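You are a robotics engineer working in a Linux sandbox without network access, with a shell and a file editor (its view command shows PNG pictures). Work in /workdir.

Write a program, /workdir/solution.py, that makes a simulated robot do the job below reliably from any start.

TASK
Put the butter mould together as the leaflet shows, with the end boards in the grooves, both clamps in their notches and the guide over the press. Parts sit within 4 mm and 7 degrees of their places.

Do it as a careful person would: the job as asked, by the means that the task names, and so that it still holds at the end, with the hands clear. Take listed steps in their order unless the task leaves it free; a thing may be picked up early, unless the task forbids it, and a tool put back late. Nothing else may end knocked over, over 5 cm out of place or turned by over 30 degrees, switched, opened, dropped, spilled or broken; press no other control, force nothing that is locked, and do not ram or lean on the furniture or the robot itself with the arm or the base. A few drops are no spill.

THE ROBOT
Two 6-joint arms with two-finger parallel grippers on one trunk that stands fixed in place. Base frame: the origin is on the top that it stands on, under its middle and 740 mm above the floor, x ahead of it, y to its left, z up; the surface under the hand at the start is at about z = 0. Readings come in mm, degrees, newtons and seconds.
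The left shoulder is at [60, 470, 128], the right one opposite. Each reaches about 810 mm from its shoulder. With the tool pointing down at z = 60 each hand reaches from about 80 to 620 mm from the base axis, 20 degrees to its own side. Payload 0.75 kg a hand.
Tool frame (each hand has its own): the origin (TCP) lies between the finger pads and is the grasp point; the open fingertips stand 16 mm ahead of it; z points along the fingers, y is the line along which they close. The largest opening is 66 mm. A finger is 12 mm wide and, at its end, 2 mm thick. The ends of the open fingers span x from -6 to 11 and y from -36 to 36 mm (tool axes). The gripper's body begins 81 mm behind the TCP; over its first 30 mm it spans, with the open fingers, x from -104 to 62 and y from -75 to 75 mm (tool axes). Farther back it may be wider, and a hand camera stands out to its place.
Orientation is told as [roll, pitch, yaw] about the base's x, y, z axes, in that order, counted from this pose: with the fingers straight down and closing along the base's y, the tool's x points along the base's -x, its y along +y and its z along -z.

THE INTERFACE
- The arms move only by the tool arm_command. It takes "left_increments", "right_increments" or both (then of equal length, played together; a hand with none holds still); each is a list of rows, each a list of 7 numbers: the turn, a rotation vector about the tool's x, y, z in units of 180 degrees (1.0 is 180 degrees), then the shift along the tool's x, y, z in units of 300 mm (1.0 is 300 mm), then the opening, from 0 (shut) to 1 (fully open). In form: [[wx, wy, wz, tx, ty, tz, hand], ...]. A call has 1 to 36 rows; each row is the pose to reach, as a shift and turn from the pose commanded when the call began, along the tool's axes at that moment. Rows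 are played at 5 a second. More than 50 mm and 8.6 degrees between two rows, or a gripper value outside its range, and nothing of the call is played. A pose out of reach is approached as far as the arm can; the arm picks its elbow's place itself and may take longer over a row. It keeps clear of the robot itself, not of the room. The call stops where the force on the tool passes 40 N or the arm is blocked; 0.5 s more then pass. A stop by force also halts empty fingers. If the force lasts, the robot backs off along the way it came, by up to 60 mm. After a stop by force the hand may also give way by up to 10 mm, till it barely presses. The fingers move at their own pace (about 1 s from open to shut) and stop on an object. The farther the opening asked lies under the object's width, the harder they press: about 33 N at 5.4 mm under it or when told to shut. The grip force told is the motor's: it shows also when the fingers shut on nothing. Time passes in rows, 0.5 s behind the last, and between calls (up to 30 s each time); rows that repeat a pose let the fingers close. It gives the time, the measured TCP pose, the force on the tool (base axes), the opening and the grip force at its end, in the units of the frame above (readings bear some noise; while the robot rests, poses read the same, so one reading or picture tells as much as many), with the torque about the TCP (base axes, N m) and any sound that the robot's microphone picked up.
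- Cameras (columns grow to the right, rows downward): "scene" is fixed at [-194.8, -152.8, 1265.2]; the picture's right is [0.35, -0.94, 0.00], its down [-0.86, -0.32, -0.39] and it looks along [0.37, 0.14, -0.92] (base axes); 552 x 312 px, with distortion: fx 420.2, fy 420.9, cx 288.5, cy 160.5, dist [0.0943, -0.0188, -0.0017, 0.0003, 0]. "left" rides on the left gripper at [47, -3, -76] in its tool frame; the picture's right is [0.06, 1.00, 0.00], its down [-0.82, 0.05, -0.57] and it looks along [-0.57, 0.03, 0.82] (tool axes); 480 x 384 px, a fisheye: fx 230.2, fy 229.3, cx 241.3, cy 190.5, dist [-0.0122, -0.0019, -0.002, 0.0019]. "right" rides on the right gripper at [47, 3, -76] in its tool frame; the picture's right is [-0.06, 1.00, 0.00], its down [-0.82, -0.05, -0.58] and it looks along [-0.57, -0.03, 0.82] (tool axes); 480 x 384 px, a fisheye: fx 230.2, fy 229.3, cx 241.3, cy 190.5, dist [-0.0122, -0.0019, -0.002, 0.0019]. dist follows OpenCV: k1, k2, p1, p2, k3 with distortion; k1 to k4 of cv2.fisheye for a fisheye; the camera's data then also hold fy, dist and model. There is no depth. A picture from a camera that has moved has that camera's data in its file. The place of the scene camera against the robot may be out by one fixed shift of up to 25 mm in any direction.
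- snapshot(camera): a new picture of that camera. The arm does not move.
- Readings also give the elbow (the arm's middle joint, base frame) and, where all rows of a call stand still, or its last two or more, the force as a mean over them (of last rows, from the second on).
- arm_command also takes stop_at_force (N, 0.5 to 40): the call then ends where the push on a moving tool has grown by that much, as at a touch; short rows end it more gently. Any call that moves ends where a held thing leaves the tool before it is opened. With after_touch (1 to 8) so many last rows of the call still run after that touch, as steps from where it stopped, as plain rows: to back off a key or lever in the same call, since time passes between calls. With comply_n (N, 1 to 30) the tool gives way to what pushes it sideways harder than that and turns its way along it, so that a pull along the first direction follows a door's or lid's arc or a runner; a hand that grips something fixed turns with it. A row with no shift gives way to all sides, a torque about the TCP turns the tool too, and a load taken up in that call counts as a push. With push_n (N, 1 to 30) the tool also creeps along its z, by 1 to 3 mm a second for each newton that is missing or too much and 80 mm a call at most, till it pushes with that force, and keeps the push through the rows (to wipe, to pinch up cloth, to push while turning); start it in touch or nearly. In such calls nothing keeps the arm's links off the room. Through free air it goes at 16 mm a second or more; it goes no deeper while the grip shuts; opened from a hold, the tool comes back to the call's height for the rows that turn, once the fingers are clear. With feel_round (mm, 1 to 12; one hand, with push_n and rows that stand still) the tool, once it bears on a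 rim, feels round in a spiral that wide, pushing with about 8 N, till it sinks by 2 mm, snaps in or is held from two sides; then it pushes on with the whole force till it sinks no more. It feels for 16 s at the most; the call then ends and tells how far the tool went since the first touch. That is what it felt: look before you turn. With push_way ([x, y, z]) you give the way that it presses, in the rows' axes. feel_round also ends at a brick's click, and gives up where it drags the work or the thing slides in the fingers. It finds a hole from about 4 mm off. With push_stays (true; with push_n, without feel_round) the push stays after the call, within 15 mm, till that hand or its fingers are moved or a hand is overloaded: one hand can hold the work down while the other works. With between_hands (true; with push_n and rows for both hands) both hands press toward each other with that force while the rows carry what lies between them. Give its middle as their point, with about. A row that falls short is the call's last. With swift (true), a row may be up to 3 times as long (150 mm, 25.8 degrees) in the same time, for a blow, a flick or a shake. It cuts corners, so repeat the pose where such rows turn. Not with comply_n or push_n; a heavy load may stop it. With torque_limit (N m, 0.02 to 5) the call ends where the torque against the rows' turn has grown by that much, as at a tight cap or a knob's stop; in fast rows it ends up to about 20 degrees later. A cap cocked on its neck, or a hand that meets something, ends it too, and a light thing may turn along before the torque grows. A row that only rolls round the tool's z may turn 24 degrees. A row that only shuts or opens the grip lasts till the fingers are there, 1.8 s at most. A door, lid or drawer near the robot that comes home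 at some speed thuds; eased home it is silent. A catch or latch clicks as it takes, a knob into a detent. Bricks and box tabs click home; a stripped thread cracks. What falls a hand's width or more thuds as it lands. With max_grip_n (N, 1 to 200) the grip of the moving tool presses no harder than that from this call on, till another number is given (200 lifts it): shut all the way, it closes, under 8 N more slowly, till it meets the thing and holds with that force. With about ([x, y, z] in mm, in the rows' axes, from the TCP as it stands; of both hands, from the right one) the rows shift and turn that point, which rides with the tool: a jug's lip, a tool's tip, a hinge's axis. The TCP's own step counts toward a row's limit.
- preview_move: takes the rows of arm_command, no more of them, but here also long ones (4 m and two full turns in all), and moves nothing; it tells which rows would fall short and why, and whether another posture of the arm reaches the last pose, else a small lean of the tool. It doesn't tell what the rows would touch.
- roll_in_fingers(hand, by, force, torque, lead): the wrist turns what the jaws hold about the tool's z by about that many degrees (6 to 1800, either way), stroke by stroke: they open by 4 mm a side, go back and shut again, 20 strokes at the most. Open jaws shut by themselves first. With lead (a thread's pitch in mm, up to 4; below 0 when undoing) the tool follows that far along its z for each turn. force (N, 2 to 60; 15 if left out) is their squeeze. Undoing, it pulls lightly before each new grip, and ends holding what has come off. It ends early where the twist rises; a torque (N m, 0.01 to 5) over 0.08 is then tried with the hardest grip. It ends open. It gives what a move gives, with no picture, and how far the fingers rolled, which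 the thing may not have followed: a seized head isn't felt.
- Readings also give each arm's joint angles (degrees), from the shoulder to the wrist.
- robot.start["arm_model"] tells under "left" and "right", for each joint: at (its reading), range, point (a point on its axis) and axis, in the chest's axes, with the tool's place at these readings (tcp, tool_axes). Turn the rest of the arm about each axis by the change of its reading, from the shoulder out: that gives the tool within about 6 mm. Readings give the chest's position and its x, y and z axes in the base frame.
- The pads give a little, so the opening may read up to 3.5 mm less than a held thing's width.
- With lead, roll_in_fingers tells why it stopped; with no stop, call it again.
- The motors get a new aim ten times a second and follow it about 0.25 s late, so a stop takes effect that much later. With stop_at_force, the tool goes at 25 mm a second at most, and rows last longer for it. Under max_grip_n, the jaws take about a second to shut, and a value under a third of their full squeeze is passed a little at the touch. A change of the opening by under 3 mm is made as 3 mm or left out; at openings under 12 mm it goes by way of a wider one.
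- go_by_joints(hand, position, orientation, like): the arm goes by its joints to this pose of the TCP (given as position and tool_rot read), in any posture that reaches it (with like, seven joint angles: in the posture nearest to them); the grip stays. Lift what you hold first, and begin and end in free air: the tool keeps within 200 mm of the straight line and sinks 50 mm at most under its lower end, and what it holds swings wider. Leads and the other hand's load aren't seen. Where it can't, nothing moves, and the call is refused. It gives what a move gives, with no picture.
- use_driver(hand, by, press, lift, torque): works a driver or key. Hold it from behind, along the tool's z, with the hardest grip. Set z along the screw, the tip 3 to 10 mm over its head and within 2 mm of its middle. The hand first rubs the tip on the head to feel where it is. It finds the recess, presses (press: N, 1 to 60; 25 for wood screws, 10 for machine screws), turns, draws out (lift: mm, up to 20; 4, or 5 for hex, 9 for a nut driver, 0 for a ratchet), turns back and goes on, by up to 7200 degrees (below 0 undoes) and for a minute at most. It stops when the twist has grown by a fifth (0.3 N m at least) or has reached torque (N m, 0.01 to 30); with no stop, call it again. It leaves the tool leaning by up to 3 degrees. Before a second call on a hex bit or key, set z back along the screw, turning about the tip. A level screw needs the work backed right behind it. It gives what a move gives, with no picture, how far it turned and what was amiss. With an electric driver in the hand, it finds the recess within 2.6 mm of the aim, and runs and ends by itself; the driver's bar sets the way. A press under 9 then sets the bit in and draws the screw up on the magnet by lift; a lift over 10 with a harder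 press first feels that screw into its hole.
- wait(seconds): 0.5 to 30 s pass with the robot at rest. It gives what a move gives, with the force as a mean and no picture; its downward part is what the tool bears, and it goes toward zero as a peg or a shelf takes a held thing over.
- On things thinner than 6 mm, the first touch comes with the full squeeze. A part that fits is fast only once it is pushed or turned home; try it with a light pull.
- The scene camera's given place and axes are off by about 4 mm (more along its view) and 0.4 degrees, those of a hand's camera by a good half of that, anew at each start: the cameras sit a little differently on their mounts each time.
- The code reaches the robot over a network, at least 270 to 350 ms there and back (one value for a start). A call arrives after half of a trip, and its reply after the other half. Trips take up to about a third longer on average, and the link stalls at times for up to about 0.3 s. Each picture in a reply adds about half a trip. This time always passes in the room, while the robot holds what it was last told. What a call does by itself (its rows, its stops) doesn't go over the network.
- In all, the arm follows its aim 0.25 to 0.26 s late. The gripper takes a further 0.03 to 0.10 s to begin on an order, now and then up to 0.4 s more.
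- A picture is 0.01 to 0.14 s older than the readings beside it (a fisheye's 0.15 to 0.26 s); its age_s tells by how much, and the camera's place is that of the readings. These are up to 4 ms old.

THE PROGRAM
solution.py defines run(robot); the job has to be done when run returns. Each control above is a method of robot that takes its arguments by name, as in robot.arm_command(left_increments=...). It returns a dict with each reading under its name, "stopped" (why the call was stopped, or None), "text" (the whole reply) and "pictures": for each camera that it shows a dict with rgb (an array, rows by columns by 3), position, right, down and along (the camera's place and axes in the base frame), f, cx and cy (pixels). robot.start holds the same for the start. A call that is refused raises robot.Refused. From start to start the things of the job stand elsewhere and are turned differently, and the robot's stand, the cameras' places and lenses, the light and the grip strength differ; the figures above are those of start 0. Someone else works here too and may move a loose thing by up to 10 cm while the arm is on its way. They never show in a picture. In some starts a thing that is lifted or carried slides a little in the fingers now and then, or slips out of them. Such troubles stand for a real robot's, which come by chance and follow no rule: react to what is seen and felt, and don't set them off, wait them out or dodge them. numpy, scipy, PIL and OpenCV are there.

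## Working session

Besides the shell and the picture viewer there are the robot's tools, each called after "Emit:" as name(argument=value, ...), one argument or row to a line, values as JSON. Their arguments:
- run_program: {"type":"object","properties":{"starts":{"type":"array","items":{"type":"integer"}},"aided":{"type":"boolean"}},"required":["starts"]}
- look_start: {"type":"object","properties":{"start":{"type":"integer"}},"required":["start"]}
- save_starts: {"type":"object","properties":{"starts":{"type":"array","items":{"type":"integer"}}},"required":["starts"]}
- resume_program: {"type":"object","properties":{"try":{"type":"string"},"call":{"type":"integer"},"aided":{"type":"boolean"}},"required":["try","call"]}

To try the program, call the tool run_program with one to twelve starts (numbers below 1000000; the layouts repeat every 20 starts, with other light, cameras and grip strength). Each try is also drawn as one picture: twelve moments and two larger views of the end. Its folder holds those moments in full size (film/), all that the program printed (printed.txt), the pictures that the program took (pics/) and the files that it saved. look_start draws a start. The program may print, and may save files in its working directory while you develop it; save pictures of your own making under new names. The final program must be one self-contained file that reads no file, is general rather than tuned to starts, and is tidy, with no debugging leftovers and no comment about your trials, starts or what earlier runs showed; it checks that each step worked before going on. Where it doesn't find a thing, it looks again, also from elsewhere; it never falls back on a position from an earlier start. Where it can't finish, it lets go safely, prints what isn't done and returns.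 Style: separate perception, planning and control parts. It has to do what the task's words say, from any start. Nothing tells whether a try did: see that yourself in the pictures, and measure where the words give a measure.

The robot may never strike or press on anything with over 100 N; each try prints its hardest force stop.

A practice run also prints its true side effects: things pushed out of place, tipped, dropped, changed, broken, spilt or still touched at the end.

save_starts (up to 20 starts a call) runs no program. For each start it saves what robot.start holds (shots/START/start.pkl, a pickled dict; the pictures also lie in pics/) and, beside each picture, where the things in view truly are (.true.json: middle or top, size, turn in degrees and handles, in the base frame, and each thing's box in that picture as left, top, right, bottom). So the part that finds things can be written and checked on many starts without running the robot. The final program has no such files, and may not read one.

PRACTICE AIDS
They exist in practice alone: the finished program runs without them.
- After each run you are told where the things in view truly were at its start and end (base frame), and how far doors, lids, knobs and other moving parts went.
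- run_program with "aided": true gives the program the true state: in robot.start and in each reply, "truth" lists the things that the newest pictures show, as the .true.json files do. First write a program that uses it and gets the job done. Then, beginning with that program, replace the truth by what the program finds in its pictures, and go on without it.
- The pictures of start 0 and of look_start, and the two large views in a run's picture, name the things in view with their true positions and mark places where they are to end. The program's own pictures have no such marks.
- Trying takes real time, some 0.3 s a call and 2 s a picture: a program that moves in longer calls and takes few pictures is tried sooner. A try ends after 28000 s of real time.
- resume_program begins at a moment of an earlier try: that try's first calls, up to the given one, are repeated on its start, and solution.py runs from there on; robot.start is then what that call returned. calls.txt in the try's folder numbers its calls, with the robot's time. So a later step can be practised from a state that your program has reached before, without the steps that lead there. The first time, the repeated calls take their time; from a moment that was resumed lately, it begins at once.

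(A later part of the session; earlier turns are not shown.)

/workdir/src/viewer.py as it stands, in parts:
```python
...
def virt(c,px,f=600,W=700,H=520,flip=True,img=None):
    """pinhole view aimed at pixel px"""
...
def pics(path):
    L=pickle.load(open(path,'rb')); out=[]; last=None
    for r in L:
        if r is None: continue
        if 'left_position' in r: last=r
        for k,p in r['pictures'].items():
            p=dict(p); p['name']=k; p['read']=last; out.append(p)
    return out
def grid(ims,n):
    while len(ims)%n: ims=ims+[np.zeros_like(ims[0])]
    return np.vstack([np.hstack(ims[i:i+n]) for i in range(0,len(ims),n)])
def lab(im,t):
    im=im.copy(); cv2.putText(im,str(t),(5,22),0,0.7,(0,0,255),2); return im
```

View /workdir/view/a.png

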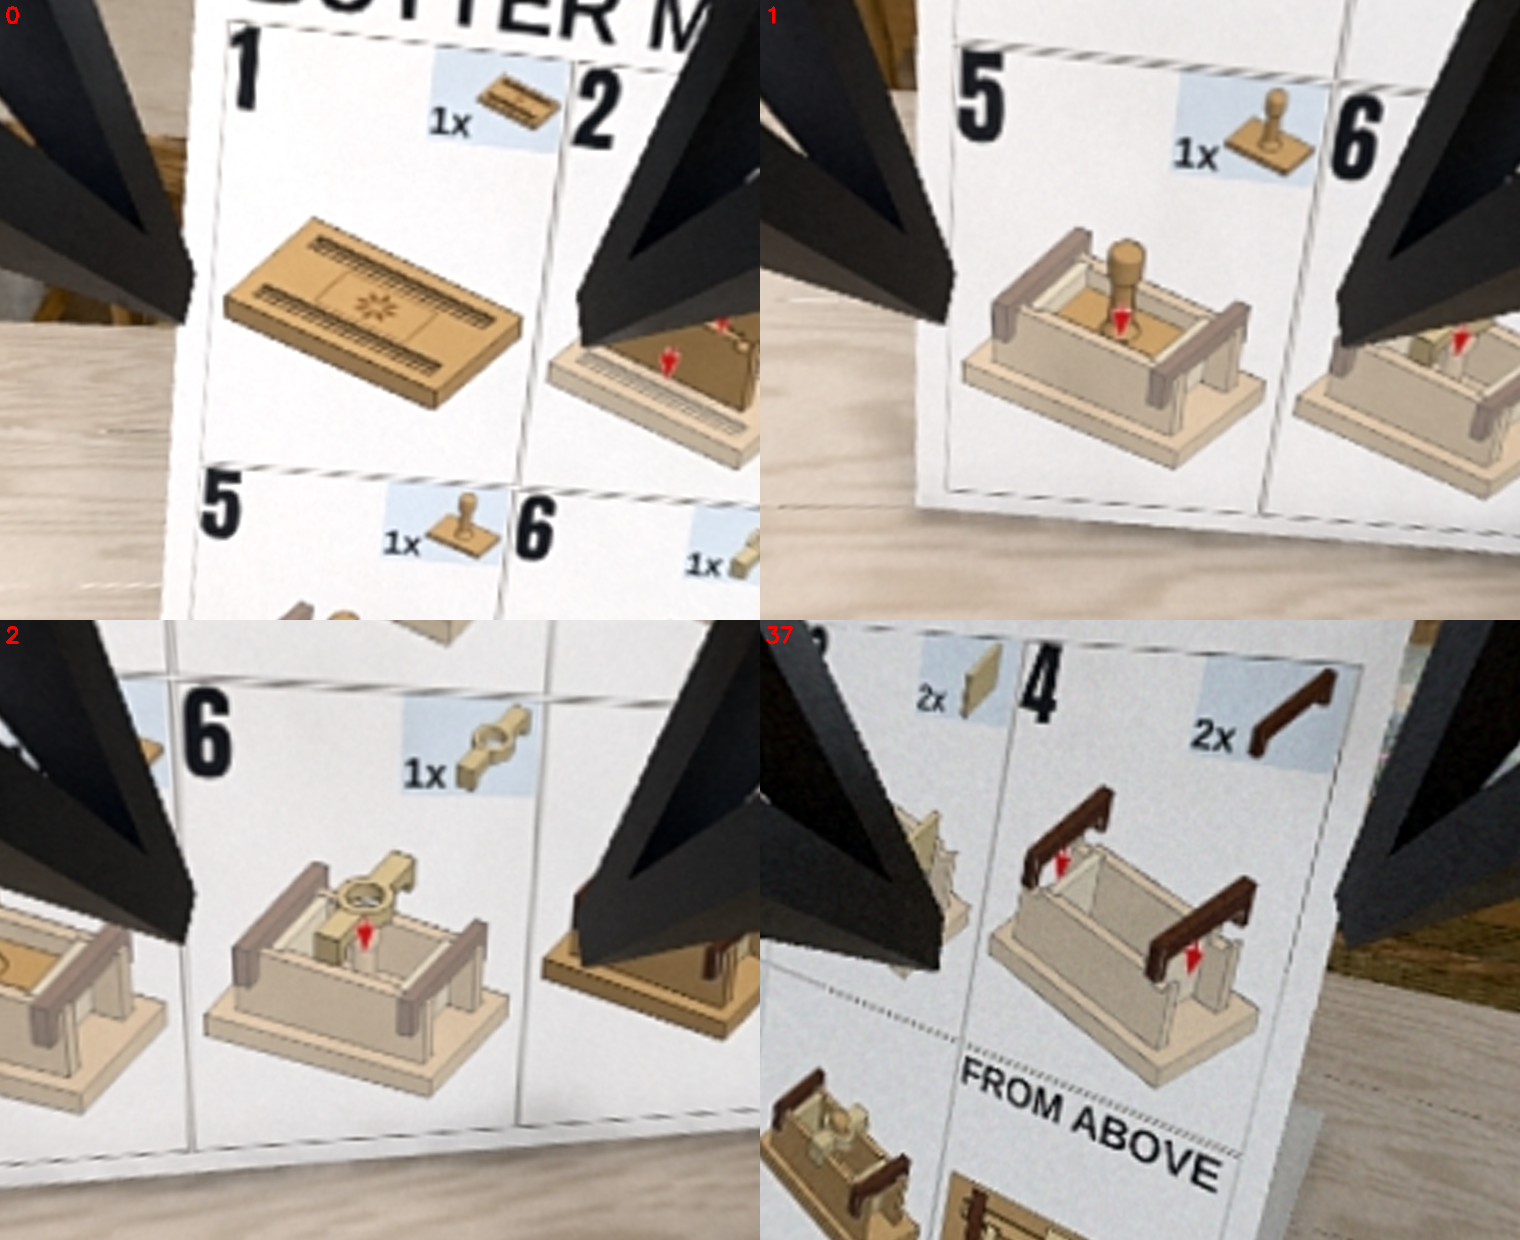

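View /workdir/view/b.png

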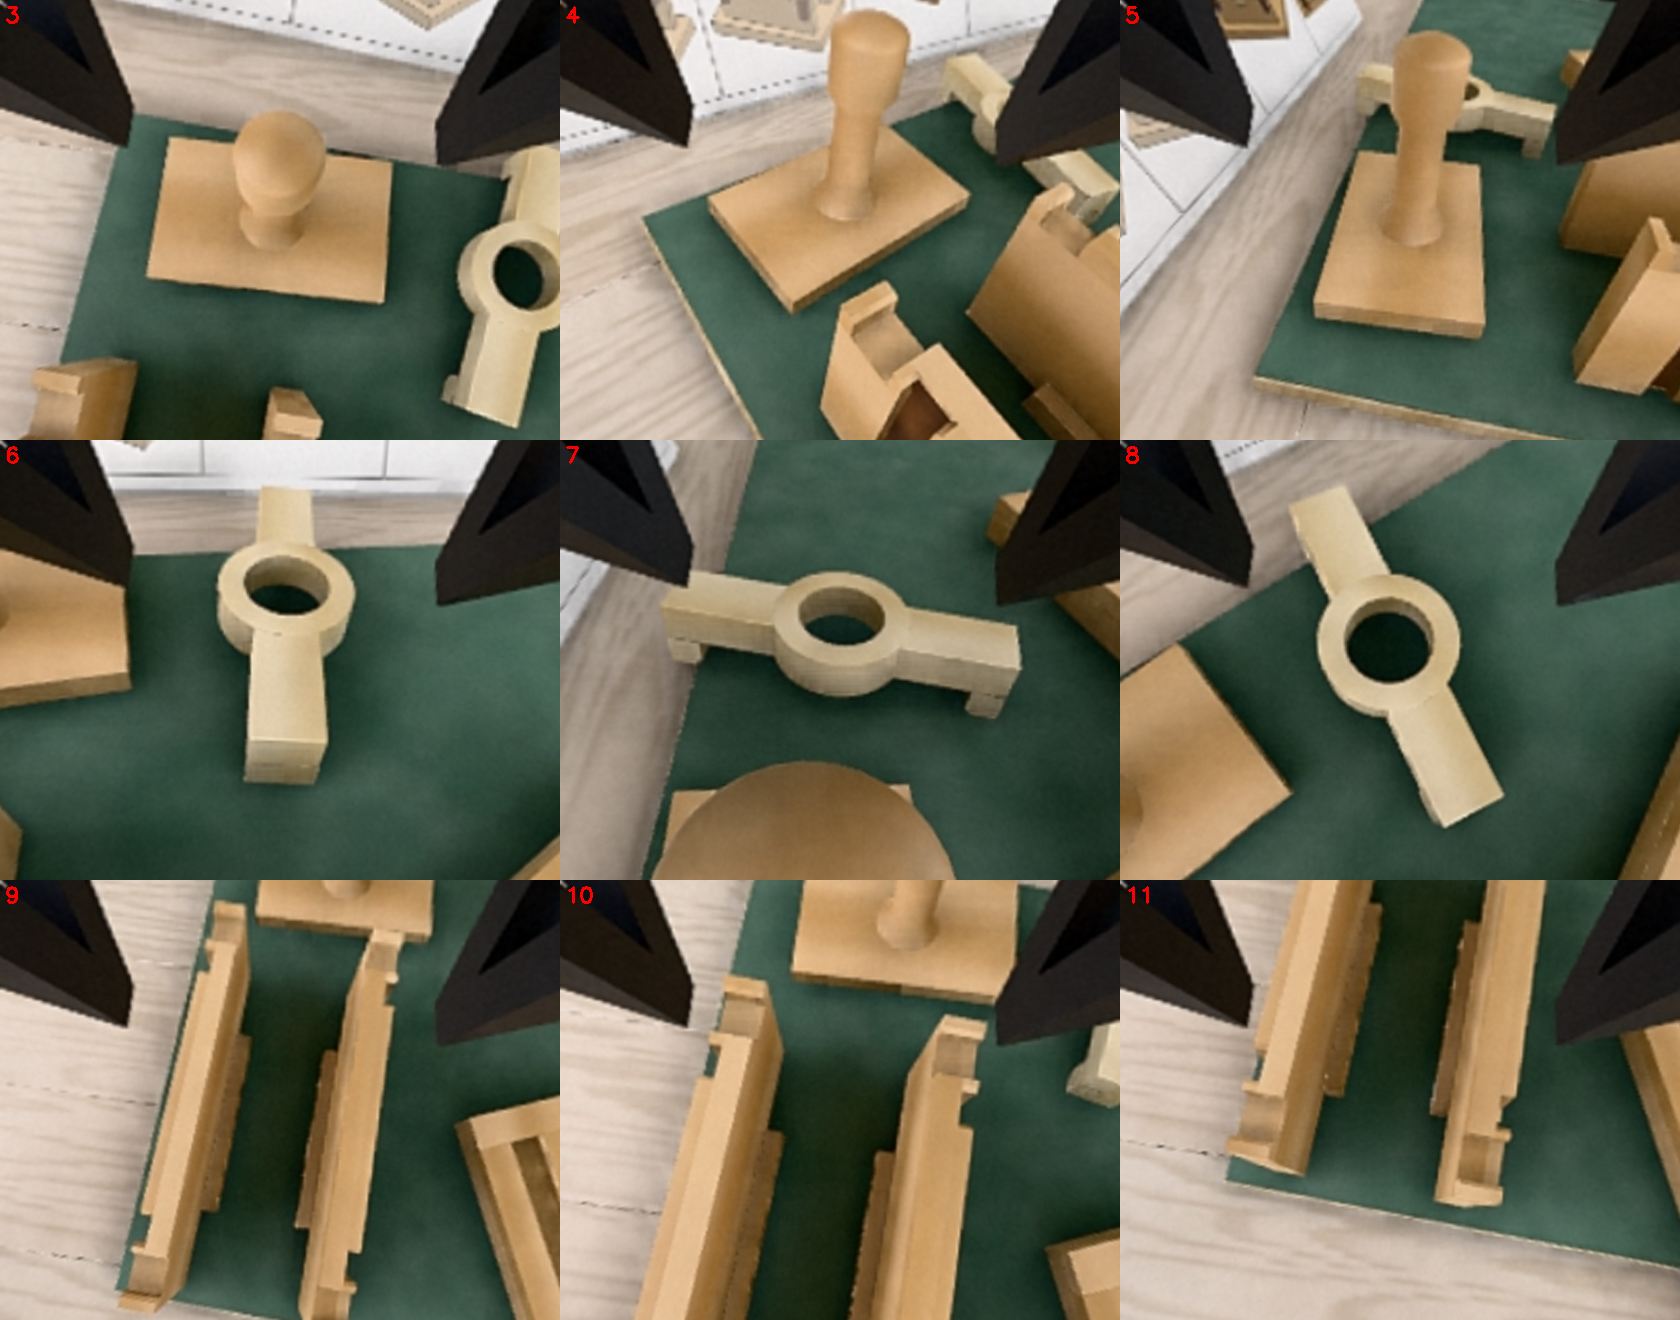

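View /workdir/view/c.png

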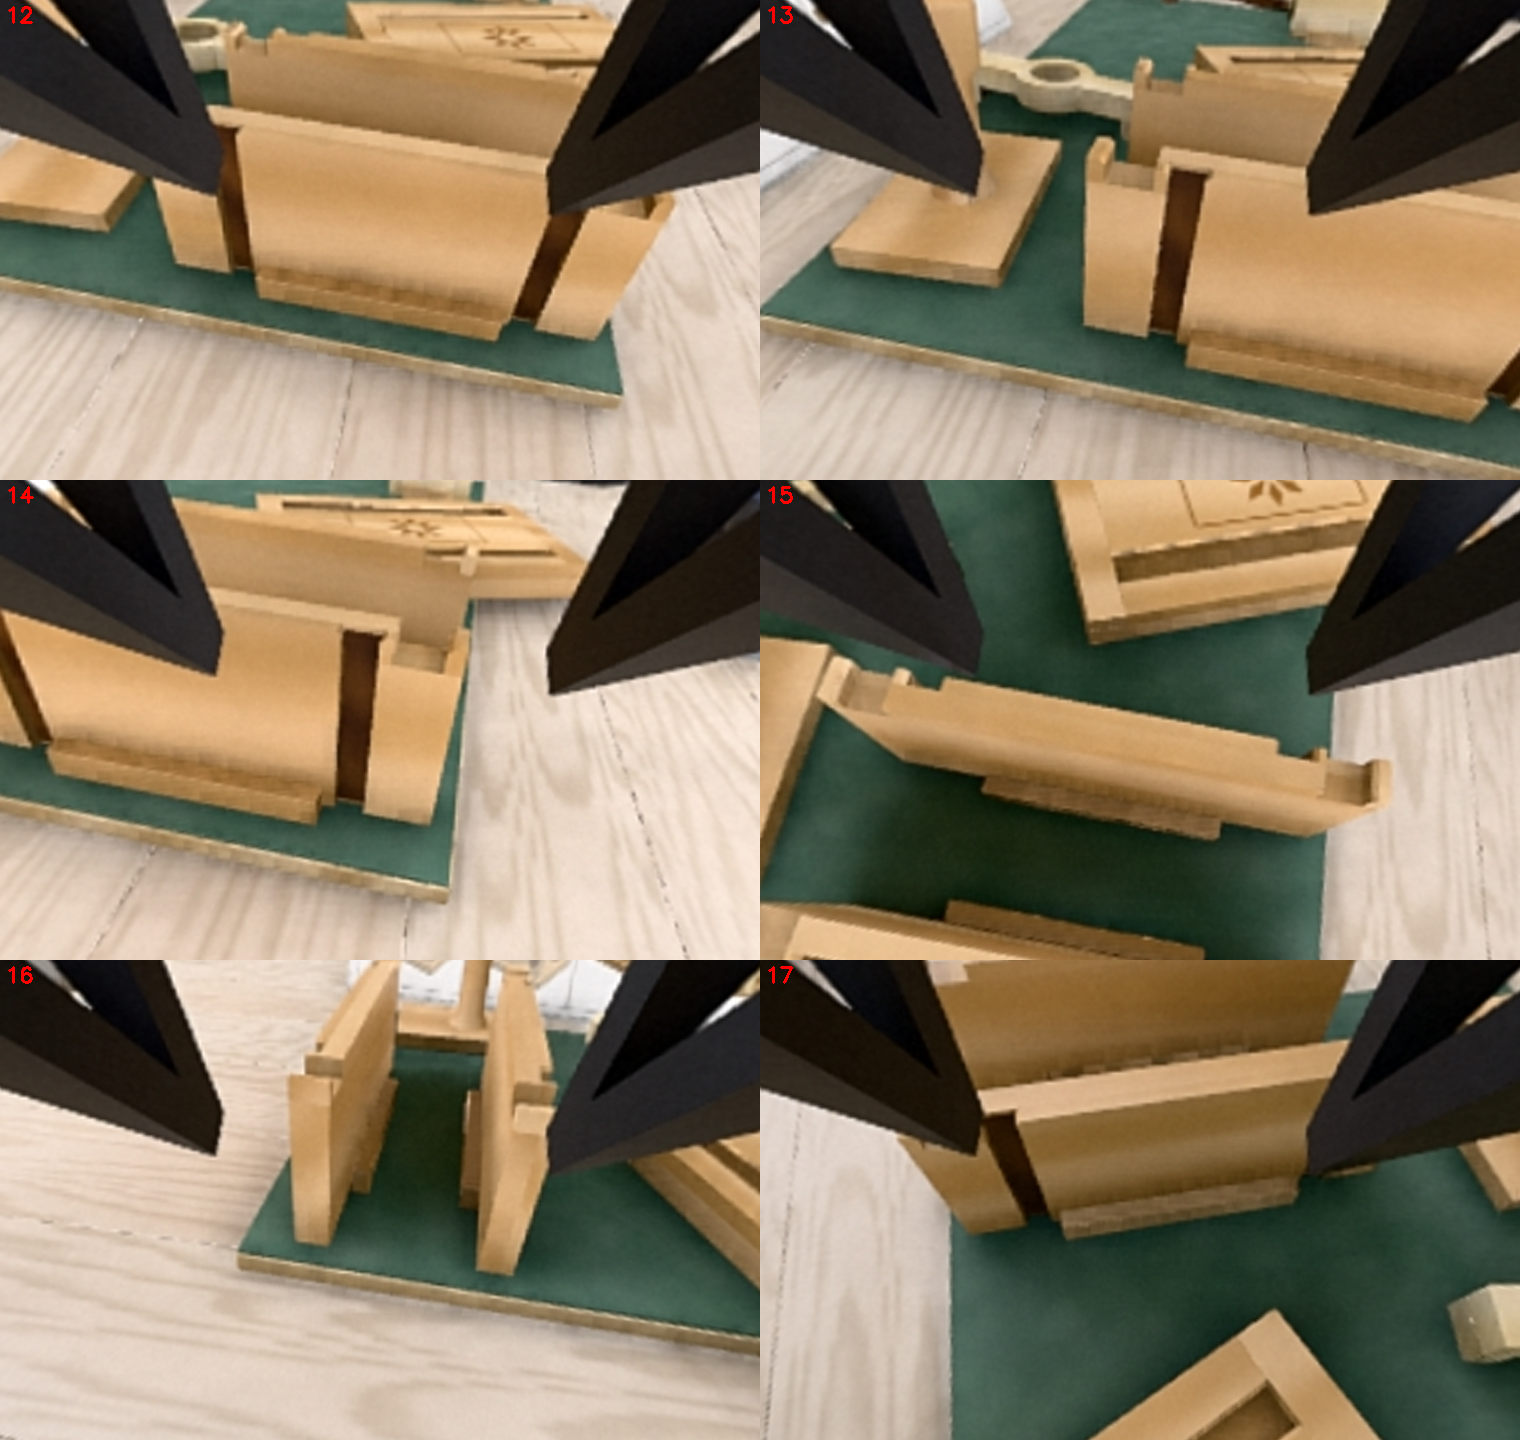

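```bash
cd /workdir; python3 - <<'EOF'
import sys; sys.path.insert(0,'src')
from viewer import *
P=pics('runs/003_start10/log.pkl')
cv2.imwrite('view/a.png',grid([lab(virt(P[i],(240,105),f=480,W=760,H=480),i) for i in (20,22,23,24)],2))
cv2.imwrite('view/b.png',grid([lab(virt(P[i],(240,95),f=520,W=520,H=400),i) for i in (25,26,27,28,30,31,32,33)]+[lab(virt(P[38],(240,160),f=700,W=520,H=400),38)],3))
EOF
```

```text
(no output)
```

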